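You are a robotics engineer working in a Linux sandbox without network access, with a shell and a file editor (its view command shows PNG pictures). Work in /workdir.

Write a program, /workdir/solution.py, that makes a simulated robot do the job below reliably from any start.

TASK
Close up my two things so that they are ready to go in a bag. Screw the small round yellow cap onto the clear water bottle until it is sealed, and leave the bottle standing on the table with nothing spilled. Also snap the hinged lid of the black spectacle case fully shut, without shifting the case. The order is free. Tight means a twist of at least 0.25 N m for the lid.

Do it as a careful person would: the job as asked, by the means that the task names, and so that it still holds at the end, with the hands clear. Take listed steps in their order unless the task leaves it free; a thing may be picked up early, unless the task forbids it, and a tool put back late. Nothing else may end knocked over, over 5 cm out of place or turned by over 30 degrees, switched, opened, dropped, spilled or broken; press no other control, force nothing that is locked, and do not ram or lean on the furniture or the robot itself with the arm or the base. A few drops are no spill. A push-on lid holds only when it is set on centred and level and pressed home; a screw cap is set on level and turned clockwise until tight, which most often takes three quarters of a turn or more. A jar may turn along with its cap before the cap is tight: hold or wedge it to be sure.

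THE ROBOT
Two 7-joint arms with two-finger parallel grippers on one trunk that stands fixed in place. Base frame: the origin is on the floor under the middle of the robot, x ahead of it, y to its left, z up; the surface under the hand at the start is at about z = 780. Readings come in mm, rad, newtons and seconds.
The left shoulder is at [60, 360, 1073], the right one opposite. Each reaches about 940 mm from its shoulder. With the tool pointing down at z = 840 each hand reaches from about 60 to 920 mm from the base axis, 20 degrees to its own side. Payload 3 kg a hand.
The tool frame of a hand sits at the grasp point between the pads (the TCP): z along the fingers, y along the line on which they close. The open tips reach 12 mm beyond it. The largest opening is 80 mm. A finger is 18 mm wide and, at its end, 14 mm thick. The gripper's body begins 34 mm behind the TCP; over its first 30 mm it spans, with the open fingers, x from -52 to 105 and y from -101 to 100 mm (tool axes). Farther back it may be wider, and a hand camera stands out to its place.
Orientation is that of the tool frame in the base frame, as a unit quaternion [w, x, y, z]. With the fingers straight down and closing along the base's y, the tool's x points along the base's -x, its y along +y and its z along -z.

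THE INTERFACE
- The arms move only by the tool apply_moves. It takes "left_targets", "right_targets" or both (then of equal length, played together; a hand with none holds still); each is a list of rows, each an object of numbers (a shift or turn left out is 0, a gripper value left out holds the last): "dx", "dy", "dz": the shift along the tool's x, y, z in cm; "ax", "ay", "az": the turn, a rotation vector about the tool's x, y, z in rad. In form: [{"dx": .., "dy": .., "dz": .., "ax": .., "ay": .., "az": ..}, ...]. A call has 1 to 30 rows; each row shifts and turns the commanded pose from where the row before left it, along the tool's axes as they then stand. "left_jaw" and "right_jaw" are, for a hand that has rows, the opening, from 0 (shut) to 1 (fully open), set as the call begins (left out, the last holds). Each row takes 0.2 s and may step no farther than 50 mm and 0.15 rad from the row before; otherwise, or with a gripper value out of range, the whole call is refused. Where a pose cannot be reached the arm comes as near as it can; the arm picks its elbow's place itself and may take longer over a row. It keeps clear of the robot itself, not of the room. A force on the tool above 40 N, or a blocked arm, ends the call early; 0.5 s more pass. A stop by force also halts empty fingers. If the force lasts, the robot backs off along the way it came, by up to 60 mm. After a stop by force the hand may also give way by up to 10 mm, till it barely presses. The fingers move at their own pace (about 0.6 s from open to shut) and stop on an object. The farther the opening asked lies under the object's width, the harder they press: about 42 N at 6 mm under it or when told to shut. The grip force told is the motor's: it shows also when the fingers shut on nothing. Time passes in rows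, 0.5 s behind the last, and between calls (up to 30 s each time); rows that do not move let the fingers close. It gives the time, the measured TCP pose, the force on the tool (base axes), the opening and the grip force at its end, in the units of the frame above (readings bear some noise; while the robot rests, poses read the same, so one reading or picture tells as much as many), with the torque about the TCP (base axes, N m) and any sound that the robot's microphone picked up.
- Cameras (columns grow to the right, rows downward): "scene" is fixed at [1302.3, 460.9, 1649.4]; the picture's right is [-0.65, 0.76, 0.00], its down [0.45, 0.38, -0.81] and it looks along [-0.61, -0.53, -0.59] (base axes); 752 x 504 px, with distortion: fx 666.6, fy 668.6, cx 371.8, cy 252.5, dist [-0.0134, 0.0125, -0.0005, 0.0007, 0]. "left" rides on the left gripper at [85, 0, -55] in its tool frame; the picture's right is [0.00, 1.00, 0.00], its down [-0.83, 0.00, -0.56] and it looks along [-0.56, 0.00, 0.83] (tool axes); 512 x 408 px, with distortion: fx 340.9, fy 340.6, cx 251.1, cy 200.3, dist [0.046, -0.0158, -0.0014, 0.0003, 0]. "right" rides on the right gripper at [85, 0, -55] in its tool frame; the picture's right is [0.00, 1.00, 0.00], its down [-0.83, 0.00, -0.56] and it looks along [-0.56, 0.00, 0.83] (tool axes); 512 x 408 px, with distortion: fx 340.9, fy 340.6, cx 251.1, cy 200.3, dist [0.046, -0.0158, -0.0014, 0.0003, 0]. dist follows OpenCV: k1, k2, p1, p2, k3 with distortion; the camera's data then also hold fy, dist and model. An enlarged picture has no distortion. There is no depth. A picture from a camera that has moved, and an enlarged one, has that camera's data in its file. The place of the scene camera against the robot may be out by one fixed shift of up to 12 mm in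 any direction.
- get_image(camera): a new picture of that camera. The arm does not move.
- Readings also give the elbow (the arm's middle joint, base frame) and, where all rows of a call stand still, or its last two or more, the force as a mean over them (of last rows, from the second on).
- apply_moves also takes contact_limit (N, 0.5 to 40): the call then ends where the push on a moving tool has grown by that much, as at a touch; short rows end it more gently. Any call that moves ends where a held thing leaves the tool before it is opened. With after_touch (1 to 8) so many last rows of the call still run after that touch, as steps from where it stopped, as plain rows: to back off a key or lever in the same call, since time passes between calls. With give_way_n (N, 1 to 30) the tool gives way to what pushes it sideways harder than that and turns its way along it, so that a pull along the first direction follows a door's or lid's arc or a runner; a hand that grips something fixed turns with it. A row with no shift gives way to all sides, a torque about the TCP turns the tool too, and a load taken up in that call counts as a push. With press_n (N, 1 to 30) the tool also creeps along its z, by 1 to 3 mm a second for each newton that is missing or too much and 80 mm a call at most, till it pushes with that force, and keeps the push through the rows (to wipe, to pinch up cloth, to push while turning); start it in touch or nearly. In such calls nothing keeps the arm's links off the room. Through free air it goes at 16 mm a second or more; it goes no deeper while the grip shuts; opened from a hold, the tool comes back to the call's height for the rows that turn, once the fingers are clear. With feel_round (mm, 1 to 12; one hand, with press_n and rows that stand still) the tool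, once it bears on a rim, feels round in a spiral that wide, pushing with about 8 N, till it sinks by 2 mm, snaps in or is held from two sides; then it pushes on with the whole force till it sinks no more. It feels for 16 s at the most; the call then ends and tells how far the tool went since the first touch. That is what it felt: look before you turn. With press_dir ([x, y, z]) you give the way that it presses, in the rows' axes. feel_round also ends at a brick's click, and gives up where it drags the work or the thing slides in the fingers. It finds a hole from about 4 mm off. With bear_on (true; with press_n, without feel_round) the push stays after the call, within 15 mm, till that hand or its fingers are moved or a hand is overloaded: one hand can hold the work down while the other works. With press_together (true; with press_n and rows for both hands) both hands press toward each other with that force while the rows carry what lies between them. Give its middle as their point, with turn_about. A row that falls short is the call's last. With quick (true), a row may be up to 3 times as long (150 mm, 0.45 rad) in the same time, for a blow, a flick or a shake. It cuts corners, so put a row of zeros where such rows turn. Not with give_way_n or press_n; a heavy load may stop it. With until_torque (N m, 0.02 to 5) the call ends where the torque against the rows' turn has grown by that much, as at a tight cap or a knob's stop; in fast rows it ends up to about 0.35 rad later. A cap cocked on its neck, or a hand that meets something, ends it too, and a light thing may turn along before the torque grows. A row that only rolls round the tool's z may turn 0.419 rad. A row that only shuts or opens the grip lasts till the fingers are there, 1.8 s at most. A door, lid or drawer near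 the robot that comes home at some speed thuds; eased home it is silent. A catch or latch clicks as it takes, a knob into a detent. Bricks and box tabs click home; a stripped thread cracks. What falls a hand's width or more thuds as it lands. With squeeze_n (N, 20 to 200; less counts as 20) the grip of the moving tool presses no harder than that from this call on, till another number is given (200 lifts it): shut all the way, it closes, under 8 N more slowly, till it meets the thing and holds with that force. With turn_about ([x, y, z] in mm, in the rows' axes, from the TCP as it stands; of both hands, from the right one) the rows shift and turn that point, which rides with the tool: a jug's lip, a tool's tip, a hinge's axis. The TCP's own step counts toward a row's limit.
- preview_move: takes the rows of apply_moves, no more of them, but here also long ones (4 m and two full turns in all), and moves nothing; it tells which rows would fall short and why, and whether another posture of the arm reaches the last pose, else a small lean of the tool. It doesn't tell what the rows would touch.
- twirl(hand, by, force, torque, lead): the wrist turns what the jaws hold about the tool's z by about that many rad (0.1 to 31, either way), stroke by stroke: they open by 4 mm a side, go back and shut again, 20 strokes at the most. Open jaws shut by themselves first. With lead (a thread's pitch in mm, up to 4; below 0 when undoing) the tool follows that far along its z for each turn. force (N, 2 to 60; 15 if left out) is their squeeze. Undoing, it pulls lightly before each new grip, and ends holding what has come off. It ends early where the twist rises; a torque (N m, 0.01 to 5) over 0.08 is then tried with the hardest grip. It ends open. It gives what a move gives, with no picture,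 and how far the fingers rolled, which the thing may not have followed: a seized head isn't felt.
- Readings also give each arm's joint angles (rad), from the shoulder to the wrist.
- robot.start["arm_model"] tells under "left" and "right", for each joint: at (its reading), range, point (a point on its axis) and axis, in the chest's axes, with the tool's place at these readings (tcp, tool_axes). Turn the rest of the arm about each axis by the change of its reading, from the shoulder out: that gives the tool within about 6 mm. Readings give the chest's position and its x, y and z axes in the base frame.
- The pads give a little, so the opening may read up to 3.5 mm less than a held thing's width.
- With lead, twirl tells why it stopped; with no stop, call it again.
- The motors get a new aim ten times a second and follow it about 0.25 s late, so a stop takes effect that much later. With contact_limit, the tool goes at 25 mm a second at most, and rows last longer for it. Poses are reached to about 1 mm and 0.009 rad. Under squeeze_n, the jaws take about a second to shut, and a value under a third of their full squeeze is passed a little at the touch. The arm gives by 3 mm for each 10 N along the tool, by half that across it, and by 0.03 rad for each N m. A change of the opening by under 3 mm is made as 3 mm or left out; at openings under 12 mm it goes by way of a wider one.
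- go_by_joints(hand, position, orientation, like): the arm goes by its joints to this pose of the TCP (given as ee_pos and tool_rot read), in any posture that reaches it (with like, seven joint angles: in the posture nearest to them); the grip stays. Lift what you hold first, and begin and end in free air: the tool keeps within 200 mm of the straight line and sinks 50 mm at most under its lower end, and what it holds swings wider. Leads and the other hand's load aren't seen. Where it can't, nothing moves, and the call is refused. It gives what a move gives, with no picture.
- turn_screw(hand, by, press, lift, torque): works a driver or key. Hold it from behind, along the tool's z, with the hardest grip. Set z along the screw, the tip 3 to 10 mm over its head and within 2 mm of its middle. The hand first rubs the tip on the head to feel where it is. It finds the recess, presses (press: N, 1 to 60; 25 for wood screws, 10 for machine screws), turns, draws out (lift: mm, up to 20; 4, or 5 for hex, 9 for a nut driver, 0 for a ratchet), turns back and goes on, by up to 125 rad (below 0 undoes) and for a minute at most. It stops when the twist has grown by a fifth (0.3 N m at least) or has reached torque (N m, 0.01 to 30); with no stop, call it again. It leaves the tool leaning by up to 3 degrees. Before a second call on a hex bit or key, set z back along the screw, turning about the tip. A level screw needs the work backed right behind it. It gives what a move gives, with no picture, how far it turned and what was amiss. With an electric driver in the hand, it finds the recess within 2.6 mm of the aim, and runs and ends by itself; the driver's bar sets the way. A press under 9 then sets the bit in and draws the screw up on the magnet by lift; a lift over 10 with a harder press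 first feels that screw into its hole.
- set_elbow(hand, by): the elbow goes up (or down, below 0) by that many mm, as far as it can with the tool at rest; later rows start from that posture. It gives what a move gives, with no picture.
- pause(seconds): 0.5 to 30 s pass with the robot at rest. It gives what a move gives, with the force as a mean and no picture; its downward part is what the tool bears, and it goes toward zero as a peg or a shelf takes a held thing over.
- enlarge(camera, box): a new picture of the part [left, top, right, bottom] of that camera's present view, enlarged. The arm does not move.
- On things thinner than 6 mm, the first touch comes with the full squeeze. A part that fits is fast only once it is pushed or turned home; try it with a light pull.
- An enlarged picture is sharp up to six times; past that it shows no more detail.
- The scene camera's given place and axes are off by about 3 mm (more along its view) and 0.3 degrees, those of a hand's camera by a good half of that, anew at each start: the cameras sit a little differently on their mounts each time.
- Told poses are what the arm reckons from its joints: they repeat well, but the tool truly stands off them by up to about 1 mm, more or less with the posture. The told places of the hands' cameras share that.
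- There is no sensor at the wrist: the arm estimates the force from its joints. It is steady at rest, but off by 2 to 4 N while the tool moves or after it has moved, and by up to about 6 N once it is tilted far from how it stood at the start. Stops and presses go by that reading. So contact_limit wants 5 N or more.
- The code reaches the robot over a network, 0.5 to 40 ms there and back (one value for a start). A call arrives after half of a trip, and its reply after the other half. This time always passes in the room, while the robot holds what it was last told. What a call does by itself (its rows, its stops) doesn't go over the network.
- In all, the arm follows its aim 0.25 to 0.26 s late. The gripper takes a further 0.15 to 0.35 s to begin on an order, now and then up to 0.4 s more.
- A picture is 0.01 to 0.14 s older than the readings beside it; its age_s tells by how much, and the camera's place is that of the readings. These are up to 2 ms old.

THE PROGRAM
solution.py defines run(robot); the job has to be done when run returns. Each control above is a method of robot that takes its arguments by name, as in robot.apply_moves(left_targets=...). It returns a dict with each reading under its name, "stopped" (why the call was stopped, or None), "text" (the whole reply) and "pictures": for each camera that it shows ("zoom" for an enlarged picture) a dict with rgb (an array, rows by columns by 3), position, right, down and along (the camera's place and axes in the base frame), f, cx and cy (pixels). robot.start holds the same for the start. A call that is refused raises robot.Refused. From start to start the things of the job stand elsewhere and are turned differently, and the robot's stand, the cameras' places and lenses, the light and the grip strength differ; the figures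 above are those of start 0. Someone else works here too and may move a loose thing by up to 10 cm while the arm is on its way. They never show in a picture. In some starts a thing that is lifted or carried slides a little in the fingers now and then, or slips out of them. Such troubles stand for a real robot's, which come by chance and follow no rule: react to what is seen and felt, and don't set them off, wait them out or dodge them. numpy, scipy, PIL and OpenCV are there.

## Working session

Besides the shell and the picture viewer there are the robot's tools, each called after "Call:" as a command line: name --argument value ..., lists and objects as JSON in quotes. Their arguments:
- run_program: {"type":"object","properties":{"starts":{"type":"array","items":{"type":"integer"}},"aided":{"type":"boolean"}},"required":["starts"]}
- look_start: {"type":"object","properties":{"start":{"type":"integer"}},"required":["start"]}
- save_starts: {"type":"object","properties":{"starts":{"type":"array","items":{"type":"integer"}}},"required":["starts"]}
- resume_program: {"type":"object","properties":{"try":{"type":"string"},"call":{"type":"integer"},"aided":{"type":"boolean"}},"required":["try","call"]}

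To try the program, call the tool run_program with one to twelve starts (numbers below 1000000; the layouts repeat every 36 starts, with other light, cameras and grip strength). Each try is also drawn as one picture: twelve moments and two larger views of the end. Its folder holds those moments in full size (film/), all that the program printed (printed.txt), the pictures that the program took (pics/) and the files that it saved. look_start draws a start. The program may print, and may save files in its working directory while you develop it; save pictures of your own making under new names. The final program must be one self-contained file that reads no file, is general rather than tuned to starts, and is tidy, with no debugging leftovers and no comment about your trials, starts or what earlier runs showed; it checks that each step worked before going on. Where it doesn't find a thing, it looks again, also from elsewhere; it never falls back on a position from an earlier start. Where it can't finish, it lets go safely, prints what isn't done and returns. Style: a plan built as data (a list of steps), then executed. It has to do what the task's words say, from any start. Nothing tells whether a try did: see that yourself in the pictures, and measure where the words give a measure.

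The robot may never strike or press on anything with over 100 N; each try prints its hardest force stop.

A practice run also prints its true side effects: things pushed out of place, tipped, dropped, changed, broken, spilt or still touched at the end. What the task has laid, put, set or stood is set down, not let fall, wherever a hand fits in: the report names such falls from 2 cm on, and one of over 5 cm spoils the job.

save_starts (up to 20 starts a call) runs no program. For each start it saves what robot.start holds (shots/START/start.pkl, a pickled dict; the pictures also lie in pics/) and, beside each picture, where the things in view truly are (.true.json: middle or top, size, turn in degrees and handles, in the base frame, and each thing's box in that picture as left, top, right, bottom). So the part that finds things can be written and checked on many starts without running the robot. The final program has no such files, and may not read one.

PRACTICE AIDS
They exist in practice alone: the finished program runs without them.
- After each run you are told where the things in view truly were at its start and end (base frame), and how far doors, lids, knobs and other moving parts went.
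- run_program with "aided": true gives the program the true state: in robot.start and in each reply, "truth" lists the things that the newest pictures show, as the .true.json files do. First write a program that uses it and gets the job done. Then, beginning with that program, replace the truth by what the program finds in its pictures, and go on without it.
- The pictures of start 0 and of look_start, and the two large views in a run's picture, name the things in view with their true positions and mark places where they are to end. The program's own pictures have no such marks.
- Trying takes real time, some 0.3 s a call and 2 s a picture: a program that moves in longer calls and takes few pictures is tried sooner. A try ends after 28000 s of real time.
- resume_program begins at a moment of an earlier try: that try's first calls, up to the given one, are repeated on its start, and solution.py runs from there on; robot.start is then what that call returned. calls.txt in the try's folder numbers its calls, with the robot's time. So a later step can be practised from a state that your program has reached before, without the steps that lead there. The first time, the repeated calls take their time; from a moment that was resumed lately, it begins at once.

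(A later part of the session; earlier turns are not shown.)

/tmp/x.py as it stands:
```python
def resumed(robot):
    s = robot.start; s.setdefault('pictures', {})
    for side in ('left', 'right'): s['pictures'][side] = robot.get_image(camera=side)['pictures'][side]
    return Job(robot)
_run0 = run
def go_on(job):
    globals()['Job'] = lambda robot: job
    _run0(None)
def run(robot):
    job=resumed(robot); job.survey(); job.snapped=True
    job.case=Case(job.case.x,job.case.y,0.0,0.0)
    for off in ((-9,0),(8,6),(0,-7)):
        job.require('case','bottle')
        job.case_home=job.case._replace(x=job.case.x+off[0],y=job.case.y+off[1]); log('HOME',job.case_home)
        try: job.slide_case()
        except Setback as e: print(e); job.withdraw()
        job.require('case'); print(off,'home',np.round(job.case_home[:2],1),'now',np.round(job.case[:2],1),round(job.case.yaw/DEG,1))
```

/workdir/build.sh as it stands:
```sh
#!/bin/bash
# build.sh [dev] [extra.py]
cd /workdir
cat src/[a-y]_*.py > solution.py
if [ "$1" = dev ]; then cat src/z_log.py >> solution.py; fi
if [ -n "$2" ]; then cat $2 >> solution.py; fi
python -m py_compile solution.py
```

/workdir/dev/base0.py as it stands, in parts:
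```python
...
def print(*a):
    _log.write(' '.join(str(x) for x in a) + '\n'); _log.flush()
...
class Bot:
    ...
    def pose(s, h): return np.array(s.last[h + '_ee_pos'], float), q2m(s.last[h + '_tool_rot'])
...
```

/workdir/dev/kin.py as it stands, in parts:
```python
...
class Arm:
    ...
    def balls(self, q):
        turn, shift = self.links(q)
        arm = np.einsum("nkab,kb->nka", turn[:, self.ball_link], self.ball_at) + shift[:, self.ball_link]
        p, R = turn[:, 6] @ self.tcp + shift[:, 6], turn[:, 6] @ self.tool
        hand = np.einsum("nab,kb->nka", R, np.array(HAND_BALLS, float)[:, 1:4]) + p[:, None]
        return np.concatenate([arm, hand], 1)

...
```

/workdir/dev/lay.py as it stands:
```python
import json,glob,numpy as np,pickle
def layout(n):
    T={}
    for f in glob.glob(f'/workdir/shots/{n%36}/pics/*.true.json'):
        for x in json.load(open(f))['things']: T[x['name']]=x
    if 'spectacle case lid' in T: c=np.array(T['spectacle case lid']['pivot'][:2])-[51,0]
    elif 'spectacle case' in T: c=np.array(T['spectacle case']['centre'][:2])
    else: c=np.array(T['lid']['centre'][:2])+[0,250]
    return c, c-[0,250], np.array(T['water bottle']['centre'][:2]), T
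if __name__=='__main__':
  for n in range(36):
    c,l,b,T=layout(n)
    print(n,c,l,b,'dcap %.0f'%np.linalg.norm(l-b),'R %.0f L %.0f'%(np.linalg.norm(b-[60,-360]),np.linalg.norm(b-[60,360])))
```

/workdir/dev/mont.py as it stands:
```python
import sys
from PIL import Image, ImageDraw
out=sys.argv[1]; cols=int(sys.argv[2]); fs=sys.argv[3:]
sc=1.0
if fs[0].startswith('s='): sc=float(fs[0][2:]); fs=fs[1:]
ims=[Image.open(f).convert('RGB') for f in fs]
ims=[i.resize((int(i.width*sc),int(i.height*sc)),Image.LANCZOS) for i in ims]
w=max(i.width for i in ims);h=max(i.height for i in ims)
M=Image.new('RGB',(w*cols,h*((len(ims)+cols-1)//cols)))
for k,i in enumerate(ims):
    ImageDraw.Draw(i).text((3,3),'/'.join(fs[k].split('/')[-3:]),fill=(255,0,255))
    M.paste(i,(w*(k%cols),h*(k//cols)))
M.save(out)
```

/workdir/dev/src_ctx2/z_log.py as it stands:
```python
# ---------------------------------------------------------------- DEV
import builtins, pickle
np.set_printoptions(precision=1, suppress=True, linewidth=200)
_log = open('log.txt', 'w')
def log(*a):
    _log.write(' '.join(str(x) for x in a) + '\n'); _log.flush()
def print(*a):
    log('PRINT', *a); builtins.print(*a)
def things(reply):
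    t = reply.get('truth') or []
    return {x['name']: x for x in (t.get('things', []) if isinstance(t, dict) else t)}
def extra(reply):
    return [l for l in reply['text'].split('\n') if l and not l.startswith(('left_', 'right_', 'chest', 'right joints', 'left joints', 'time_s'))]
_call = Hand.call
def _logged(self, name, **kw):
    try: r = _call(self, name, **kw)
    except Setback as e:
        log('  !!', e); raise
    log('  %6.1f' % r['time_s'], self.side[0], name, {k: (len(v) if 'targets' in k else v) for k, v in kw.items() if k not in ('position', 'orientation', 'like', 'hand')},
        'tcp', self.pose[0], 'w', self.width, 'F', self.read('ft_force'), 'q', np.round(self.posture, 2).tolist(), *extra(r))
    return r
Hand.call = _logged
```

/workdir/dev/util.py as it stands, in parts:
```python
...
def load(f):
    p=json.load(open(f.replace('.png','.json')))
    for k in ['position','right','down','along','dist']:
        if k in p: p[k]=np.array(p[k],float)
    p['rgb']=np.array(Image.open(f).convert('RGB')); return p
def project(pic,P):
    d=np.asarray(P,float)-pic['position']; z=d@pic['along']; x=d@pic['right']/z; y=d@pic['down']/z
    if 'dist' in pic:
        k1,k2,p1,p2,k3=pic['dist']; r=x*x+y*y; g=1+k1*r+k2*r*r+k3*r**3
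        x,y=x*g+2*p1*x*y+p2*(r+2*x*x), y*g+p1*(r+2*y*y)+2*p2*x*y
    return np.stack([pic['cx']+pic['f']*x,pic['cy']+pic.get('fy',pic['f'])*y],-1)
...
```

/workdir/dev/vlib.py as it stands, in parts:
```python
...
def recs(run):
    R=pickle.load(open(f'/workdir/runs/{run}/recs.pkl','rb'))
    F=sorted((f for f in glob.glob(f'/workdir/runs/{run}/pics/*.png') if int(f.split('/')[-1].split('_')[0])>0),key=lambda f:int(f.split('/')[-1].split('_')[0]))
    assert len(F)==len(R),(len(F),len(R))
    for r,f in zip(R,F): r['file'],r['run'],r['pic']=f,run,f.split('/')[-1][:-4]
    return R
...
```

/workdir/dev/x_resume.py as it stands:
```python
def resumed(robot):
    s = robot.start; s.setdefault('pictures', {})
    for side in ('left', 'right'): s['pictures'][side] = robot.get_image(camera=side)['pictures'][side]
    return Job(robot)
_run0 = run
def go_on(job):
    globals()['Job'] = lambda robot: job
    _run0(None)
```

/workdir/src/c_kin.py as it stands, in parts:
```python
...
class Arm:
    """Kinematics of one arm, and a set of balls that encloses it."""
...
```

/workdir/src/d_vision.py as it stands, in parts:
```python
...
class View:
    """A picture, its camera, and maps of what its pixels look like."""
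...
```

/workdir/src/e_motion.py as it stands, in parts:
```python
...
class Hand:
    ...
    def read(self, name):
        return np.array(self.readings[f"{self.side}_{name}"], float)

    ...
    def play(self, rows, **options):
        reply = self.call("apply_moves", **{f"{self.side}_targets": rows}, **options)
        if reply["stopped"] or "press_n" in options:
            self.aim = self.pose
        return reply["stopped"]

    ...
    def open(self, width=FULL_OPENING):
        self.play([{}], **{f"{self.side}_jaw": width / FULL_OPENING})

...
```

Call:
run_program --starts '[2049,2050,2051,2017,2020,2026,2028,2034]'

```text
start 2049: the program ran to its end; ended at 217 s after 207 calls; force stops 0; side effects: none; picture: runs/076_start2049/film.png
truly, at the start (base frame, mm): water bottle middle [600.0, 6.0, 886.0], turned 34.0 degrees; spectacle case lid middle [765.0, 224.0, 848.0], turned to 100.0 degrees (shut 0.0, open 100.0); spectacle case middle [690.0, 224.0, 790.0], turned -90.0 degrees; lid middle [690.0, -26.0, 786.0], turned -90.0 degrees
truly, at the end (base frame, mm): water bottle middle [600.0, 4.0, 886.0], turned 14.0 degrees; spectacle case lid middle [694.0, 224.0, 817.0], turned to -0.0 degrees (shut 0.0, open 100.0); lid middle [600.0, 4.0, 990.0], turned -28.0 degrees
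truly, parts that move: spectacle case lid turns from 0 (shut) to 100 (open) degrees: 100 at the start, -0 to 100 on the way, -0 at the end; middle table drawer slides from 0 (shut) to 330 (open) mm: 0 at the start, 0 to 0 on the way, 0 at the end; poetry book cover turns from 0 (shut) to 180 (open) degrees: -0 at the start, -0 to -0 on the way, -0 at the end; left table drawer slides from 0 (shut) to 330 (open) mm: 0 at the start, 0 to 0 on the way, 0 at the end; kitchen scale tare button slides from 0 (shut) to 2 (open) mm: -0 at the start, -0 to -0 on the way, -0 at the end
Done: the case is snapped shut, and the cap is tight at 0.47 N m.

start 2050: the program ran to its end; ended at 208 s after 201 calls; force stops 0; side effects: none; picture: runs/076_start2050/film.png
truly, at the start (base frame, mm): water bottle middle [632.0, 37.0, 886.0], turned -91.0 degrees; spectacle case lid middle [815.0, 251.0, 848.0], turned to 100.0 degrees (shut 0.0, open 100.0)
truly, at the end (base frame, mm): water bottle middle [631.0, 35.0, 886.0], turned -109.0 degrees; spectacle case lid middle [742.0, 251.0, 817.0], turned to -0.0 degrees (shut 0.0, open 100.0); lid middle [631.0, 35.0, 990.0], turned -9.0 degrees
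truly, parts that move: spectacle case lid turns from 0 (shut) to 100 (open) degrees: 100 at the start, -0 to 100 on the way, -0 at the end; middle table drawer slides from 0 (shut) to 330 (open) mm: 0 at the start, 0 to 0 on the way, 0 at the end; poetry book cover turns from 0 (shut) to 180 (open) degrees: -0 at the start, -0 to -0 on the way, -0 at the end; left table drawer slides from 0 (shut) to 330 (open) mm: 0 at the start, 0 to 0 on the way, 0 at the end; kitchen scale tare button slides from 0 (shut) to 2 (open) mm: -0 at the start, -0 to -0 on the way, -0 at the end
Done: the case is snapped shut, and the cap is tight at 0.75 N m.

start 2051: the program ran to its end; ended at 214 s after 212 calls; force stops 0; side effects: none; picture: runs/076_start2051/film.png
truly, at the start (base frame, mm): water bottle middle [843.0, -95.0, 886.0], turned 67.0 degrees; spectacle case lid middle [815.0, 260.0, 848.0], turned to 100.0 degrees (shut 0.0, open 100.0); spectacle case middle [740.0, 260.0, 790.0], turned -90.0 degrees
truly, at the end (base frame, mm): water bottle middle [841.0, -93.0, 886.0], turned 71.0 degrees; spectacle case lid middle [743.0, 260.0, 817.0], turned to -0.0 degrees (shut 0.0, open 100.0)
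truly, parts that move: spectacle case lid turns from 0 (shut) to 100 (open) degrees: 100 at the start, -0 to 100 on the way, -0 at the end; spray bottle trigger turns from 0 (shut) to 20 (open) degrees: -0 at the start, -0 to -0 on the way, -0 at the end; kitchen scale tare button slides from 0 (shut) to 2 (open) mm: -0 at the start, -0 to -0 on the way, -0 at the end; middle table drawer slides from 0 (shut) to 330 (open) mm: 0 at the start, 0 to 0 on the way, 0 at the end; poetry book cover turns from 0 (shut) to 180 (open) degrees: -0 at the start, -0 to -0 on the way, -0 at the end; left table drawer slides from 0 (shut) to 330 (open) mm: 0 at the start, 0 to 0 on the way, 0 at the end
Done: the case is snapped shut, and the cap is tight at 0.44 N m.

start 2017: the program ran to its end; ended at 248 s after 225 calls; force stops 1, the hardest at 40 N; side effects: none; picture: runs/076_start2017/film.png
truly, at the start (base frame, mm): water bottle middle [865.0, -58.0, 886.0], turned -62.0 degrees; spectacle case lid middle [866.0, 200.0, 848.0], turned to 100.0 degrees (shut 0.0, open 100.0); lid middle [791.0, -50.0, 786.0], turned -90.0 degrees
truly, at the end (base frame, mm): water bottle middle [858.0, -59.0, 886.0], turned -76.0 degrees; spectacle case lid middle [794.0, 199.0, 817.0], turned to -0.0 degrees (shut 0.0, open 100.0)
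truly, parts that move: spectacle case lid turns from 0 (shut) to 100 (open) degrees: 100 at the start, -0 to 100 on the way, -0 at the end; kitchen scale tare button slides from 0 (shut) to 2 (open) mm: -0 at the start, -0 to -0 on the way, -0 at the end; spray bottle trigger turns from 0 (shut) to 20 (open) degrees: -0 at the start, -0 to -0 on the way, -0 at the end; middle table drawer slides from 0 (shut) to 330 (open) mm: 0 at the start, 0 to 0 on the way, 0 at the end; poetry book cover turns from 0 (shut) to 180 (open) degrees: -0 at the start, -0 to -0 on the way, -0 at the end; left table drawer slides from 0 (shut) to 330 (open) mm: 0 at the start, 0 to 0 on the way, 0 at the end
Done: the case is snapped shut, and the cap is tight at 0.48 N m.

start 2020: the program ran to its end; ended at 226 s after 234 calls; force stops 0; side effects: none; picture: runs/076_start2020/film.png
truly, at the start (base frame, mm): water bottle middle [874.0, -7.0, 886.0], turned 93.0 degrees; spectacle case lid middle [815.0, 34.0, 848.0], turned to 100.0 degrees (shut 0.0, open 100.0)
truly, at the end (base frame, mm): water bottle middle [872.0, -5.0, 886.0], turned 91.0 degrees; spectacle case lid middle [740.0, 34.0, 817.0], turned to -0.0 degrees (shut 0.0, open 100.0)
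truly, parts that move: spectacle case lid turns from 0 (shut) to 100 (open) degrees: 100 at the start, -0 to 100 on the way, -0 at the end; spray bottle trigger turns from 0 (shut) to 20 (open) degrees: -0 at the start, -0 to -0 on the way, -0 at the end; kitchen scale tare button slides from 0 (shut) to 2 (open) mm: -0 at the start, -0 to -0 on the way, -0 at the end; middle table drawer slides from 0 (shut) to 330 (open) mm: 0 at the start, 0 to 0 on the way, 0 at the end; poetry book cover turns from 0 (shut) to 180 (open) degrees: -0 at the start, -0 to -0 on the way, -0 at the end; desk fan speed dial turns from 0 (shut) to 120 (open) degrees: 0 at the start, 0 to 0 on the way, 0 at the end; desk fan vanes turns from 0 (shut) to 180 (open) degrees: -0 at the start, -0 to -0 on the way, -0 at the end; left table drawer slides from 0 (shut) to 330 (open) mm: 0 at the start, 0 to 0 on the way, 0 at the end
Done: the case is snapped shut, and the cap is tight at 0.49 N m.

start 2026: the program ran to its end; ended at 216 s after 211 calls; force stops 0; side effects: none; picture: runs/076_start2026/film.png
truly, at the start (base frame, mm): water bottle middle [649.0, -143.0, 886.0], turned 94.0 degrees; spectacle case lid middle [815.0, 102.0, 848.0], turned to 100.0 degrees (shut 0.0, open 100.0); lid middle [740.0, -148.0, 786.0], turned -90.0 degrees
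truly, at the end (base frame, mm): water bottle middle [647.0, -145.0, 886.0], turned 74.0 degrees; spectacle case lid middle [740.0, 102.0, 817.0], turned to -0.0 degrees (shut 0.0, open 100.0); lid middle [647.0, -145.0, 990.0], turned -51.0 degrees
truly, parts that move: spectacle case lid turns from 0 (shut) to 100 (open) degrees: 100 at the start, -0 to 100 on the way, -0 at the end; kitchen scale tare button slides from 0 (shut) to 2 (open) mm: -0 at the start, -0 to -0 on the way, -0 at the end; middle table drawer slides from 0 (shut) to 330 (open) mm: 0 at the start, 0 to 0 on the way, 0 at the end; poetry book cover turns from 0 (shut) to 180 (open) degrees: -0 at the start, -0 to -0 on the way, -0 at the end; left table drawer slides from 0 (shut) to 330 (open) mm: 0 at the start, 0 to 0 on the way, 0 at the end; spray bottle trigger turns from 0 (shut) to 20 (open) degrees: -0 at the start, -0 to -0 on the way, -0 at the end
Done: the case is snapped shut, and the cap is tight at 0.57 N m.

start 2028: the program ran to its end; ended at 217 s after 219 calls; force stops 0; side effects: none; picture: runs/076_start2028/film.png
truly, at the start (base frame, mm): water bottle middle [810.0, -200.0, 886.0], turned 2.0 degrees; spectacle case lid middle [815.0, 7.0, 848.0], turned to 100.0 degrees (shut 0.0, open 100.0); spectacle case middle [740.0, 7.0, 790.0], turned -90.0 degrees
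truly, at the end (base frame, mm): water bottle middle [810.0, -201.0, 886.0], turned -19.0 degrees; spectacle case lid middle [742.0, 8.0, 817.0], turned to -0.0 degrees (shut 0.0, open 100.0)
truly, parts that move: spectacle case lid turns from 0 (shut) to 100 (open) degrees: 100 at the start, -0 to 100 on the way, -0 at the end; kitchen scale tare button slides from 0 (shut) to 2 (open) mm: -0 at the start, -0 to -0 on the way, -0 at the end; spray bottle trigger turns from 0 (shut) to 20 (open) degrees: -0 at the start, -0 to -0 on the way, -0 at the end; middle table drawer slides from 0 (shut) to 330 (open) mm: 0 at the start, 0 to 0 on the way, 0 at the end; poetry book cover turns from 0 (shut) to 180 (open) degrees: -0 at the start, -0 to -0 on the way, -0 at the end; left table drawer slides from 0 (shut) to 330 (open) mm: 0 at the start, 0 to 0 on the way, 0 at the end
Done: the case is snapped shut, and the cap is tight at 0.47 N m.

start 2034: the program ran to its end; ended at 217 s after 209 calls; force stops 0; side effects: none; picture: runs/076_start2034/film.png
truly, at the start (base frame, mm): water bottle middle [776.0, -205.0, 886.0], turned -96.0 degrees; spectacle case lid middle [815.0, 187.0, 848.0], turned to 100.0 degrees (shut 0.0, open 100.0); spectacle case middle [740.0, 187.0, 790.0], turned -90.0 degrees
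truly, at the end (base frame, mm): water bottle middle [776.0, -208.0, 886.0], turned -90.0 degrees; spectacle case lid middle [744.0, 186.0, 817.0], turned to -0.0 degrees (shut 0.0, open 100.0)
truly, parts that move: spectacle case lid turns from 0 (shut) to 100 (open) degrees: 100 at the start, -0 to 100 on the way, -0 at the end; kitchen scale tare button slides from 0 (shut) to 2 (open) mm: -0 at the start, -0 to -0 on the way, -0 at the end; spray bottle trigger turns from 0 (shut) to 20 (open) degrees: -0 at the start, -0 to -0 on the way, -0 at the end; middle table drawer slides from 0 (shut) to 330 (open) mm: 0 at the start, 0 to 0 on the way, 0 at the end; poetry book cover turns from 0 (shut) to 180 (open) degrees: -0 at the start, -0 to -0 on the way, -0 at the end; left table drawer slides from 0 (shut) to 330 (open) mm: 0 at the start, 0 to 0 on the way, 0 at the end
Done: the case is snapped shut, and the cap is tight at 0.45 N m.
```

```bash
cd /workdir && python dev/sm.py 076 | cut -c1-600; python dev/tw.py 076
```

```text
2017 L1 carry-r snap :click lh31.4/19.0 lh31.2/37.1 feel z991.5 z991.3 twTrue z988.3 carry-l
2020 L4 carry-r snap :click lh31.8/18.0 lh31.6/22.6 z992.4 z993.2 twTrue z990.3 carry-r
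2026 L10 carry-r snap :click lh31.4/18.3 lh31.2/29.4 feel z992.4 z993.3 twTrue z990.3 carry-l
2028 L12 carry-r snap :click lh32.5/16.7 lh32.2/27.6 feel z992.6 z993.1 twTrue z990.2 carry-r
2034 L18 carry-r snap :click rh31.1/19.5 rh28.6/39.3 z992.5 z992.5 twTrue z989.6 carry-r
2049 L33 carry-l snap :click lh30.7/18.0 lh30.7/25.4 feel z992.3 z991.3 twTrue z988.1 carry-l
2050 L34 carry-l snap :click lh31.1/18.1 lh30.9/34.2 z992.9 z993.3 twTrue z990.3 carry-l
2051 L35 carry-r snap :click rh31.3/17.0 rh31.0/33.9 z992.5 z993.2 twTrue z990.5 carry-r
2017 g 29.9 n 36 zero -0.22 run 0.01+-0.10 last [0.16, 0.35, 0.2, 0.26, 0.45, 0.51] Fmax 6 []
2020 g 22.9 n 33 zero 0.05 run 0.08+-0.05 last [0.19, -0.02, 0.14, 0.33, 0.5, 0.52] Fmax 4 []
2026 g 29.9 n 36 zero 0.16 run 0.03+-0.07 last [0.4, 0.46, 0.32, 0.22, 0.43, 0.58] Fmax 4 []
2028 g 27.8 n 36 zero 0.15 run -0.02+-0.05 last [0.28, 0.38, 0.36, 0.12, 0.39, 0.54] Fmax 4 []
2034 g 26.7 n 34 zero 0.15 run 0.04+-0.06 last [0.02, 0.18, 0.33, 0.38, 0.4, 0.5] Fmax 6 []
2049 g 26.1 n 36 zero 0.29 run 0.02+-0.04 last [0.23, 0.23, 0.08, 0.33, 0.47, 0.43] Fmax 4 []
2050 g 30.5 n 36 zero -0.11 run -0.02+-0.05 last [0.33, 0.36, 0.19, 0.35, 0.37, 0.75] Fmax 4 []
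2051 g 27.1 n 33 zero 0.09 run 0.03+-0.09 last [0.01, 0.06, 0.29, 0.42, 0.44, 0.51] Fmax 4 []
```

```bash
cd /workdir; grep -n -i -B7 -A5 "stopped" runs/076_start2017/log.txt | sed -E 's/q \[[^]]*\]//' | cut -c1-330
```

```text
92-   119.1 r apply_moves {'right_targets': 5} tcp [789.9 -50.1 795.7] w 52.1 g 0.0 F [0.  0.7 0.6]  Tz 0.52 0.08
93-   120.8 r apply_moves {'right_targets': 1, 'right_jaw': 0.0, 'squeeze_n': 25} tcp [789.8 -50.  795.6] w 30.7 g 21.9 F [0.5 0.8 0.2]  Tz 0.53 0.06
94-   123.7 r apply_moves {'right_targets': 11} tcp [ 688.4   32.4 1012.7] w 30.7 g 22.5 F [1.3 0.2 1. ]  Tz 0.63 -0.17
95-  cpu 0.7
96-STEP set the cap on the neck
97-     sag 0.0
98-   125.0 r apply_moves {'right_targets': 3} tcp [ 687.1   32.6 1010.2] w 30.7 g 22.1 F [ 1.1 -0.3  1.7]  Tz 0.56 -0.09
99:   126.5 r apply_moves {'right_targets': 8, 'press_n': 8, 'press_dir': [0.1045284632676535, 1.0840542135518828e-18, 0.9945218953682733]} tcp [ 687.7   32.5 1004.8] w 30.7 g 21.9 F [ 1.4 -0.6  0.6]  Tz 0.58 0.21 stops so far: 1, the hardest at 40 N stopped in row 5 (left hand): the force on the tool passed its limit at 40 N (t
100-   143.6 r apply_moves {'right_targets': 3, 'press_n': 10, 'press_dir': [0.10815147207837479, 0.0005161501997081154, 0.9941342930792859], 'feel_round': 5} tcp [ 688.9   31.7 1002.4] w 30.7 g 22.1 F [1.3 2.1 8.8]  Tz 0.45 0.08 the right tool went since the first touch: [1.0, -0.8, 0.1] stops so far: 1, the hardest at 40 N
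101-   145.1 r apply_moves {'right_targets': 1, 'right_jaw': 0.65} tcp [ 688.8   31.9 1002.4] w 51.8 g 0.1 F [ 0.4 -1.1  2.6]  Tz 0.62 0.12 stops so far: 1, the hardest at 40 N
102-   146.3 r apply_moves {'right_targets': 3} tcp [ 682.8   31.1 1062.7] w 51.8 g 0.0 F [ 2.   0.3 -0.4]  Tz 0.68 0.16 stops so far: 1, the hardest at 40 N
103-  LOOK ('bottle',) missing [] case [793.5 197.1   0.2   0. ] bottle [690.1  32.2] cap [ 690.1   32.2  991.5 -159.7    0. ] cpu 0.1
104-  cpu 0.2
```

```bash
cd /workdir && sed -n 76,104p runs/076_start2017/log.txt | cut -c1-520 | sed -E "s/'press_dir': \[[^]]*\]//" | sed -n '1,30p'; ls runs/076_start2017/pics | grep -E "^(09|10|11)[0-9]_.*png" | tr '\n' ' '; grep -n "12[3-6]\.. s\|143.6" runs/076_start2017/calls.txt
```

```text
STEP hold the bottle
    98.6 l apply_moves {'left_targets': 1, 'left_jaw': 1.0} tcp [ 450.   274.5 1300. ] w 79.9 g 0.1 F [-1.2 -1.4 -1.3] q [0.22, -0.57, -0.03, 2.08, 0.04, 1.46, -0.3] Tz -0.11 0.16
   102.4 l go_by_joints {} tcp [ 661.6   82.7 1067.9] w 79.9 g 0.0 F [-6.2 -4.3  0.1] q [0.3, 0.22, -0.04, 2.17, 2.2, 1.07, -2.55] Tz 0.66 0.13
  LOOK ('bottle', 'case', 'cap') missing ['case'] case [793.5 197.1   0.2   0. ] bottle [690.1  31.5] cap [790.2 -51.5 786.5   0.    0. ] cpu 0.2
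   104.0 l apply_moves {'left_targets': 4} tcp [660.5  82.7 968.3] w 79.9 g 0.0 F [-7.7 -4.1  0.9] q [0.28, 0.42, -0.03, 2.16, 2.26, 1.2, -2.71] Tz 0.64 0.02
  LOOK ('bottle',) missing [] case [793.5 197.1   0.2   0. ] bottle [690.1  31.5] cap [790.2 -51.5 786.5   0.    0. ] cpu 0.1
   105.9 l apply_moves {'left_targets': 6} tcp [687.7  34.8 967.7] w 79.9 g 0.1 F [-7.9 -1.5  0.5] q [0.32, 0.51, -0.0, 2.0, 2.31, 1.12, -2.69] Tz 0.47 0.05
   108.9 l apply_moves {'left_targets': 1, 'left_jaw': 0.0, 'squeeze_n': 20} tcp [687.8  34.8 968. ] w 31.4 g 19.0 F [-6.5 -1.7  0.7] q [0.32, 0.51, 0.0, 2.0, 2.31, 1.12, -2.69] Tz 0.39 0.06
   110.1 l apply_moves {'left_targets': 1, 'left_jaw': 0.0, 'squeeze_n': 60} tcp [687.9  34.8 968. ] w 31.2 g 37.1 F [-6.5 -1.5  0.4] q [0.32, 0.51, 0.0, 2.0, 2.31, 1.12, -2.69] Tz 0.39 0.06
  cpu 1.1
STEP bring the cap
   111.2 r apply_moves {'right_targets': 1, 'right_jaw': 0.65} tcp [ 449.9 -275.1 1299.7] w 52.1 g 0.0 F [ 1.  -1.1  1.9] q [0.22, -0.57, -0.02, 2.08, 0.04, 1.46, -0.3] Tz 0.41 0.07
   114.6 r go_by_joints {} tcp [ 783.6  -51.7 1067.5] w 52.1 g 0.0 F [-0.1 -0.7  1.9] q [0.17, 0.88, 0.5, 0.85, -0.43, 1.4, 0.5] Tz 0.68 0.12
  LOOK ('cap', 'case') missing ['case'] case [793.5 197.1   0.2   0. ] bottle [690.1  31.5] cap [789.9 -50.3 786.5   0.    0. ] cpu 0.2
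   117.0 r apply_moves {'right_targets': 8} tcp [783.6 -50.7 850.8] w 52.1 g 0.0 F [ 1.8 -0.3  1.2] q [0.13, 1.04, 0.45, 1.12, -0.51, 0.98, 0.57] Tz 0.39 0.01
  LOOK ('cap',) missing [] case [793.5 197.1   0.2   0. ] bottle [690.1  31.5] cap [790.1 -50.5 786.5   0.    0. ] cpu 0.1
   119.1 r apply_moves {'right_targets': 5} tcp [789.9 -50.1 795.7] w 52.1 g 0.0 F [0.  0.7 0.6] q [0.11, 1.19, 0.52, 1.02, -0.63, 0.97, 0.6] Tz 0.52 0.08
   120.8 r apply_moves {'right_targets': 1, 'right_jaw': 0.0, 'squeeze_n': 25} tcp [789.8 -50.  795.6] w 30.7 g 21.9 F [0.5 0.8 0.2] q [0.11, 1.19, 0.52, 1.02, -0.63, 0.96, 0.6] Tz 0.53 0.06
   123.7 r apply_moves {'right_targets': 11} tcp [ 688.4   32.4 1012.7] w 30.7 g 22.5 F [1.3 0.2 1. ] q [0.12, 0.72, 0.65, 1.33, -0.53, 1.17, 0.96] Tz 0.63 -0.17
  cpu 0.7
STEP set the cap on the neck
     sag 0.0
   125.0 r apply_moves {'right_targets': 3} tcp [ 687.1   32.6 1010.2] w 30.7 g 22.1 F [ 1.1 -0.3  1.7] q [0.12, 0.72, 0.65, 1.34, -0.53, 1.17, 0.96] Tz 0.56 -0.09
   126.5 r apply_moves {'right_targets': 8, 'press_n': 8, } tcp [ 687.7   32.5 1004.8] w 30.7 g 21.9 F [ 1.4 -0.6  0.6] q [0.12, 0.72, 0.64, 1.34, -0.53, 1.16, 0.97] Tz 0.58 0.21 stops so far: 1, the hardest at 40 N stopped in row 5 (left hand): the force on the tool passed its limit at 40 N (the readings are from after the stop); the commanded pose is now the measured one
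   143.6 r apply_moves {'right_targets': 3, 'press_n': 10, , 'feel_round': 5} tcp [ 688.9   31.7 1002.4] w 30.7 g 22.1 F [1.3 2.1 8.8] q [0.14, 0.71, 0.61, 1.35, -0.51, 1.13, 0.96] Tz 0.45 0.08 the right tool went since the first touch: [1.0, -0.8, 0.1] stops so far: 1, the hardest at 40 N
   145.1 r apply_moves {'right_targets': 1, 'right_jaw': 0.65} tcp [ 688.8   31.9 1002.4] w 51.8 g 0.1 F [ 0.4 -1.1  2.6] q [0.14, 0.71, 0.61, 1.35, -0.51, 1.13, 0.96] Tz 0.62 0.12 stops so far: 1, the hardest at 40 N
   146.3 r apply_moves {'right_targets': 3} tcp [ 682.8   31.1 1062.7] w 51.8 g 0.0 F [ 2.   0.3 -0.4] q [0.14, 0.65, 0.62, 1.29, -0.46, 1.25, 0.93] Tz 0.68 0.16 stops so far: 1, the hardest at 40 N
  LOOK ('bottle',) missing [] case [793.5 197.1   0.2   0. ] bottle [690.1  32.2] cap [ 690.1   32.2  991.5 -159.7    0. ] cpu 0.1
  cpu 0.2
090_right.png 094_left.png 095_right.png 096_zoom.png 103_right.png 104_zoom.png 105_zoom.png 107_right.png 108_zoom.png 115_right.png 117_zoom.png 119_right.png 106:106 123.7 s apply_moves
107:107 123.8 s get_image
108:108 123.8 s enlarge
109:109 125.0 s apply_moves
110:110 126.5 s apply_moves
111:111 143.6 s apply_moves
```

```bash
cd /workdir && cat src/a_head.py src/c_kin.py
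```

```text
"""Screw the yellow cap onto the water bottle and snap the spectacle case shut.

Lengths are in mm and angles in rad, in the base frame unless said otherwise.
A pose is a pair (position, rotation matrix) of a hand's tool frame.
"""
import contextlib
import copy
import itertools
import math
from collections import namedtuple

import cv2
import numpy as np
from scipy.optimize import minimize
from scipy.sparse import csr_matrix
from scipy.sparse.csgraph import dijkstra
from scipy.spatial.transform import Rotation

DEG = math.pi / 180
UP = np.array([0.0, 0.0, 1.0])

# ---------------------------------------------------------------- sizes of the things

TABLE = 780.0
CAP_RADIUS, CAP_HEIGHT, CAP_BEVEL, CAP_PITCH = 16.0, 13.0, 1.5, 3.0
BOTTLE_RADIUS = 32.0
RING_RADIUS, RING_FOOT, RING_TOP = 15.5, TABLE + 198.1, TABLE + 202.3
MOUTH = TABLE + 213.0                       # top of the bottle's neck
CAP_ON_RIM, CAP_SEATED, CAP_TIGHT = MOUTH + 6.5, MOUTH + 0.1, MOUTH - 2.8       # heights of the cap's middle
CASE_LENGTH, CASE_WIDTH, CASE_HALF_HEIGHT = 165.0, 100.0, 21.0
HINGE_BACK = 51.0                           # from the middle of the case to its hinge
CASE_CORNER = 32.0
CASE_PROFILE = [(0, 0), (6, 14), (12, 19), (23, 21)]  # each half as (inset from its rim, height over it)
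# places on the lid as (distance from the hinge, height over the lid's rim)
LID_CREST = (92.0, 21.7)                    # the corner by which the lid is pressed down
LID_FLAT = (62.0, 21.7)                     # a place on its flat top
LID_PINCH, LID_PINCH_SLOPE = (78.0, 19.5), 9 * DEG    # where the lid's wall is pinched

# ---------------------------------------------------------------- sizes of the robot

FINGERTIP, FINGER_HALF_WIDTH, FULL_OPENING = 12.0, 9.0, 80.0
CAMERA_AXIS = (-0.56, 0.0, 0.83)            # where a hand's camera looks, in the tool frame
# two edges where a finger meets its dark pad, in the tool frame, with y counted from the pad's face
PAD_SEAMS = [((10.2, 8.7, 6.0), (10.2, 8.7, -5.0)), ((7.2, 7.8, -6.7), (-2.8, 7.8, -6.7))]
JOINT_MARGIN = 0.05
STRAIGHT_ELBOW = 0.47                       # the elbow's angle when the arm is at full stretch
# (link, x, y, z, radius): from the shoulder with all joints at zero, y towards the other arm
LINK_BALLS = [(2, 0, 0, 120, 66), (2, 10, 0, 220, 66), (3, 82, 45, 316, 66), (3, 82, -45, 316, 66),
              (3, 10, 0, 400, 64), (4, 0, 0, 480, 62), (4, 0, 55, 550, 48), (4, 0, 85, 620, 46),
              (4, 0, 82, 700, 54), (5, 0, 0, 700, 58), (5, -44, 0, 700, 52), (5, -88, 0, 655, 50),
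              (5, -88, 0, 700, 50), (5, -88, 0, 745, 48), (6, -88, 0, 785, 48), (6, -122, -48, 785, 36)]
# (x, y, z, radius) in the tool frame: the gripper's body, the box on it, the camera
HAND_BALLS = [(0, y, z, r) for y in (-78, -39, 0, 39, 78) for z, r in ((-56, 27), (-82, 34))]
HAND_BALLS += [(-38, 0, -48, 20), (-38, 0, -72, 20), (55, 0, -88, 14), (90, 0, -62, 26)]

TRAVEL_HEIGHT = MOUTH + 75                  # from here up the hand clears all the things


class Setback(Exception):
    """A step did not go as it should."""


class Refusal(Setback):
    """The robot would not take an order, and nothing has moved."""


# ---------------------------------------------------------------- kinematics

class Arm:
    """Kinematics of one arm, and a set of balls that encloses it."""

    def __init__(self, side, start):
        model = start["arm_model"][side]
        self.low, self.high = np.array(model["range"], float).T
        points = np.array(model["point"], float) + start["chest position"]
        axes = np.array([unit(a) for a in model["axis"]])
        tcp = np.array(model["tcp"], float) + start["chest position"]
        frame = Rotation.from_matrix(np.array(model["tool_axes"]).T).as_matrix()
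        for j, reading in enumerate(model["at"]):       # turn back to all-zero readings
            back, about = rot(-reading * axes[j]), points[j].copy()
            points[j + 1:] = (points[j + 1:] - about) @ back.T + about
            axes[j + 1:] = axes[j + 1:] @ back.T
            tcp, frame = back @ (tcp - about) + about, back @ frame
        self.points, self.axes, self.tcp, self.frame = points, axes, tcp, frame
        self.shoulder = points[0]
        self.inward = -np.sign(self.shoulder[1])        # the way to the other arm, along y
        self.skew = np.array([np.cross(np.eye(3), a) for a in axes])
        self.skew2 = self.skew @ self.skew
        links, hand = np.array(LINK_BALLS, float), np.array(HAND_BALLS, float)
        self.ball_link = [b[0] for b in LINK_BALLS] + [6] * len(hand)
        self.ball_at = np.vstack([links[:, 1:4] * [1, self.inward, 1] + self.shoulder, hand[:, :3] @ frame.T + tcp])
        self.ball_radius = np.concatenate([links[:, 4], hand[:, 3]])
        self.ball_floor = np.repeat([TABLE, TABLE - 40], [len(links), len(hand)])   # routes keep the hand off the table

    def links(self, q):
        """Rotation and shift of each link, for joint angles of shape (n, 7)."""
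        turn = np.eye(3) + np.sin(q)[..., None, None] * self.skew + (1 - np.cos(q))[..., None, None] * self.skew2
        shift = self.points - (turn @ self.points[..., None])[..., 0]
        for j in range(1, 7):
            shift[:, j] = (turn[:, j - 1] @ shift[:, j, :, None])[..., 0] + shift[:, j - 1]
            turn[:, j] = turn[:, j - 1] @ turn[:, j]
        return turn, shift

    def balls(self, q):
        turn, shift = self.links(q)
        return (turn[:, self.ball_link] @ self.ball_at[..., None])[..., 0] + shift[:, self.ball_link]

    def shapes(self, q):
        return [ball(*b) for b in zip(self.balls(q[None])[0], self.ball_radius)]

    def clearance(self, q, shapes):
        """How far the arm keeps from the shapes and the table, for each posture."""
        centres = self.balls(q)
        gaps = np.minimum(distance_to(shapes, centres), centres[..., 2] - self.ball_floor)
        return (gaps - self.ball_radius).min(axis=1)

    def solve(self, q, p, R, rounds):
        """Least-motion inverse kinematics from the postures q; also tells which arrive."""
        q = np.array(q, float)
        p, R = np.broadcast_to(p, (len(q), 3)), np.broadcast_to(R, (len(q), 3, 3))
        busy = np.arange(len(q))
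        for _ in range(rounds):
            turn, shift = self.links(q[busy])
            at = turn[:, 6] @ self.tcp + shift[:, 6]
            twist = rotvec(R[busy] @ (turn[:, 6] @ self.frame).transpose(0, 2, 1))
            miss = np.concatenate([(p[busy] - at) / 300, twist], 1)
            size = np.linalg.norm(miss, axis=1)
            axes = (turn @ self.axes[..., None])[..., 0]
            points = (turn @ self.points[..., None])[..., 0] + shift
            J = np.concatenate([np.cross(axes, at[:, None] - points) / 300, axes], 2)
            damped = J.transpose(0, 2, 1) @ J + (1e-3 + 0.05 * size ** 2)[:, None, None] * np.eye(6)
            step = (J @ np.linalg.solve(damped, miss[..., None]))[..., 0]
            q[busy] = np.clip(q[busy] + step, self.low + JOINT_MARGIN, self.high - JOINT_MARGIN)
            busy = busy[size > 3e-3]
            if not len(busy):
                break
        arrived = np.ones(len(q), bool)
        arrived[busy] = False
        return q, arrived

    def spare(self, q, shapes):
        """What each posture has to spare, in mm: the least of its room, its reach and its joints' travel."""
        travel = np.minimum(q - self.low, self.high - q).min(axis=1) - JOINT_MARGIN
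        reach = np.maximum(0, q[:, 3] - STRAIGHT_ELBOW) ** 2
        return np.minimum.reduce([self.clearance(q, shapes), 90 * reach, 100 * travel])


# A way for one hand: its cost and its poses, of which the first is in free air.
Route = namedtuple("Route", "cost poses")
Planned = namedtuple("Planned", "cost route posture final_posture")

# postures from which the search sets out: elbow up, in or out, with the wrist straight or turned over
UPRIGHT_SEEDS = [(0.3 - 0.7 * swing, 0.4, swing, 1.7, 0.0, 1.0, roll)
                 for swing in (-0.6, 0.0, 0.6) for roll in (-2.6, -0.8, 1.0)]
OVERTURNED_SEEDS = [(0.4 - 0.9 * swing, 0.7, swing, 1.8, wrist, 1.0, -2.7)
                    for swing in (-1.0, -0.5, 0.0, 0.5) for wrist in (-2.2, 2.2)]
# what a route must have to spare: to choose a place for it, to count on it, to set out on it, to go on with it
AMPLE, ENOUGH, SLIGHT, BARE = 16.0, 10.0, 6.0, 3.0


def plan(arm, routes, shapes, least, seeds=UPRIGHT_SEEDS, now=None):
    """The best route and the posture to begin it in, or None. With now, the way there counts too."""
    if not routes:
        return None
    ways = [r.poses[:1] + [m for a, b in zip(r.poses, r.poses[1:]) for m in between(a, b, 45, 0.4)] for r in routes]
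    which = np.repeat(np.arange(len(routes)), len(seeds))
    q = first = np.tile(np.array(seeds, float), (len(routes), 1))
    spare = np.full(len(q), 1e3)
    for k in range(max(map(len, ways))):
        p, R = (np.array([way[min(k, len(way) - 1)][i] for way in ways])[which] for i in (0, 1))
        q, good = arm.solve(q, p, R, 12 if k else 40)
        first = first if k else q
        spare = np.minimum(spare, arm.spare(q, shapes))
        good &= spare > least
        if not good.any():
            return None
        which, q, first, spare = (a[good] for a in (which, q, first, spare))
    cost = np.array([r.cost for r in routes])[which] + np.maximum(0, 35 - spare) / 12 + 0.3 * np.abs(first[:, 2])
    if now is not None:
        cost += 0.08 * np.abs(first - now).sum(axis=1)
    for i in np.argsort(cost)[:40]:
        if now is not None:
            on_the_way = arm.clearance(np.linspace(now, first[i], 16), shapes)
            if on_the_way.min() < min(35.0, on_the_way[0] - 3, on_the_way[-1] - 3):
                continue
        return Planned(cost[i], routes[which[i]], first[i], q[i])
    return None
```

```bash
cd /workdir && ls runs/076_start2017/film; ls runs/076_start2017/pics/*.png | xargs -n1 basename | tr '\n' ' ' | cut -c560-900; grep -A1 -n "stopped" runs/076_start2017/log.txt | sed -E 's/.*stops so far/.../' | head -2; cat > /tmp/cl.py <<'E'
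import pickle,sys,glob
exec(open('/workdir/dev/vlib.py').read())
s=pickle.load(open('/workdir/shots/1/start.pkl','rb'))
A={h:Arm(h,s) for h in ('left','right')}
for d in sorted(glob.glob('/workdir/runs/07[2-6]_start*')):
    R=pickle.load(open(d+'/recs.pkl','rb'))
    r=[r for r in R if r['step'].startswith('set the cap')][0]
    ql,qr=(r['hands'][h][2] for h in ('left','right'))
    bl,br=A['left'].balls(ql[None])[0],A['right'].balls(qr[None])[0]
    D=np.linalg.norm(bl[:,None]-br[None],axis=2)-A['left'].ball_radius[:,None]-A['right'].ball_radius[None]
    i,j=np.unravel_index(D.argmin(),D.shape)
    print(d[-4:],round(D.min()),i,j,end=' | ')
E
python /tmp/cl.py
```

```text
00_0s.png
01_22s.png
02_38s.png
03_50s.png
04_69s.png
05_89s.png
06_109s.png
07_144s.png
08_169s.png
09_188s.png
10_222s.png
11_248s.png
eft.png 095_right.png 096_zoom.png 103_right.png 104_zoom.png 105_zoom.png 107_right.png 108_zoom.png 115_right.png 117_zoom.png 119_right.png 120_zoom.png 124_right.png 126_right.png 127_zoom.png 134_right.png 135_zoom.png 138_right.png 139_zoom.png 202_right.png 203_zoom.png 212_left.png 213_right.png 214_zoom.png 218_left.png 219_right.
...: 1, the hardest at 40 N stopped in row 5 (left hand): the force on the tool passed its limit at 40 N (the readings are from after the stop); the commanded pose is now the measured one
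...: 1, the hardest at 40 N
2016 22 26 22 | 2018 22 26 26 | 2019 22 26 22 | 2021 19 26 26 | 2022 22 26 22 | 2023 41 26 26 | 2024 15 26 26 | 2025 19 26 22 | 2027 37 26 22 | 2029 25 26 22 | 2030 18 26 26 | 2031 19 26 26 | 2032 22 26 22 | 2033 41 26 22 | 2035 18 26 26 | 2036 22 18 26 | 2037 42 26 26 | 2038 21 26 26 | 2039 48 26 26 | 2040 30 18 26 | 2041 20 26 26 | 2042 23 26 26 | 2043 17 26 26 | 2044 27 26 22 | 2045 23 26 22 | 2046 37 18 26 | 2047 21 26 22 | 2048 23 26 26 | 2017 19 26 22 | 2020 20 26 18 | 2026 23 26 22 | 2028 22 26 18 | 2034 32 26 26 | 2049 19 26 22 | 2050 14 26 26 | 2051 21 26 26 | 
```

```bash
cd /workdir && P=runs/076_start2017; python dev/mont.py /tmp/m.png 3 s=0.8 $P/film/07_144s.png $P/pics/124_right.png $P/pics/126_right.png $P/pics/127_zoom.png $P/pics/135_zoom.png $P/pics/203_zoom.png
```

```text
(no output)
```

View /tmp/m.png

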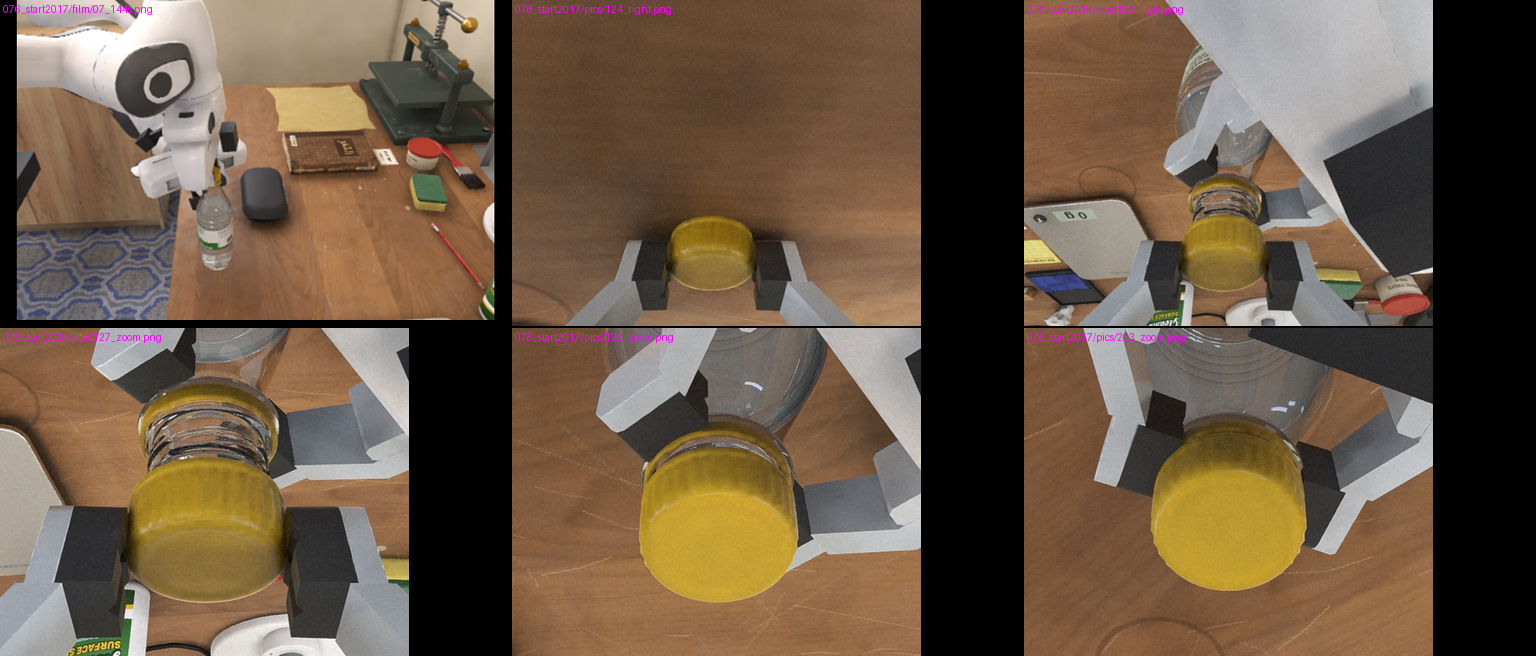

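```bash
cd /workdir && cat > /tmp/x4.py <<'E'
def run(robot):
    job=resumed(robot); L,R=job.hands
    def show(t): print(t,R.pose[0],'FR',R.read('ft_force'),'FL',L.read('ft_force'),L.pose[0],'wL',L.width)
    show('start')
    for i in range(8):
        s=R.play([{}]*(1 if i else 2),press_n=8,press_dir=R.downward); show(str(s)[:60])
    p=robot.get_image(camera='scene')['pictures']['scene']
    px=View(p,np.ones(3)).project(np.array([688,40,1010.]))
    robot.enlarge(camera='scene',box=[int(px[0]-75),int(px[1]-50),int(px[0]+75),int(px[1]+50)])
E
cat dev/x_resume.py /tmp/x4.py > /tmp/x.py && ./build.sh dev /tmp/x.py
```

```text
(no output)
```

Call:
resume_program --try "076_start2017" --call 109 --aided true

```text
start 2017: the program ran to its end; ended at 132 s after 12 calls; force stops 0; side effects: water is still touched; water/cap is still touched; picture: runs/077_start2017/film.png
truly, at the start (base frame, mm): water bottle middle [865.0, -58.0, 886.0], turned -62.0 degrees; spectacle case lid middle [866.0, 200.0, 848.0], turned to 100.0 degrees (shut 0.0, open 100.0); lid middle [791.0, -50.0, 786.0], turned -90.0 degrees
truly, at the end (base frame, mm): water bottle middle [690.0, 33.0, 887.0], turned -62.0 degrees; spectacle case lid middle [794.0, 199.0, 817.0], turned to -0.0 degrees (shut 0.0, open 100.0); lid middle [689.0, 33.0, 993.0], turned -104.0 degrees; spectacle case middle [794.0, 199.0, 790.0], turned -90.0 degrees; kitchen scale tare button middle [894.0, -275.0, 799.0], slid to -0.0 (shut 0.0, open 2.0); kitchen scale middle [980.0, -220.0, 789.0], turned -90.0 degrees
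truly, parts that move: spectacle case lid turns from 0 (shut) to 100 (open) degrees: 100 at the start, -0 to 100 on the way, -0 at the end; kitchen scale tare button slides from 0 (shut) to 2 (open) mm: -0 at the start, -0 to -0 on the way, -0 at the end; middle table drawer slides from 0 (shut) to 330 (open) mm: 0 at the start, 0 to 0 on the way, 0 at the end; poetry book cover turns from 0 (shut) to 180 (open) degrees: -0 at the start, -0 to -0 on the way, -0 at the end; left table drawer slides from 0 (shut) to 330 (open) mm: 0 at the start, 0 to 0 on the way, 0 at the end
start [ 687.1   32.5 1010.4] FR [ 1.1 -0.3  1.7] FL [-7.  -1.9  1.6] [688.   35.  967.9] wL 31.2
None [ 687.    32.7 1006.4] FR [ 1.1 -0.3  1.4] FL [-7.  -1.7  2.4] [688.   35.  967.9] wL 31.2
None [ 687.4   32.4 1004.1] FR [ 1.2 -1.1  0.8] FL [-6.7 -0.9  2. ] [687.8  34.9 968. ] wL 31.2
None [ 687.4   33.1 1002.5] FR [ 1.6 -1.5  3.3] FL [-7.2 -2.2  2.2] [687.9  35.1 968.2] wL 31.2
None [ 687.4   33.1 1002.5] FR [ 1.2 -2.   6. ] FL [-6.5 -2.3  2.4] [687.9  35.1 968.2] wL 31.2
None [ 687.4   33.  1002.5] FR [ 0.8 -2.5  8.1] FL [-6.4 -2.1  2.1] [687.9  35.  968.2] wL 31.2
None [ 687.4   32.9 1002.5] FR [ 1.  -2.3  7.8] FL [-6.3 -2.4  2.3] [687.9  34.9 968.2] wL 31.2
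None [ 687.5   33.  1002.5] FR [ 1.5 -2.2  7.8] FL [-6.6 -2.6  2.6] [687.9  35.  968.2] wL 31.2
None [ 687.5   32.9 1002.5] FR [ 1.5 -2.4  7.8] FL [-6.7 -2.4  2.2] [687.9  34.9 968.2] wL 31.2
```

```bash
cd /workdir; ./build.sh dev; tail -c 300 solution.py
```

```text
h.width, h.posture) for h in _job[0].hands} if _job else None))
                pickle.dump(self.recs, open('recs.pkl', 'wb'))
            return r
        return call
_job, _now = [], ['']
_init = Job.__init__
def _i(self, robot):
    _init(self, _Proxy(robot)); _job.append(self)
Job.__init__ = _i
```

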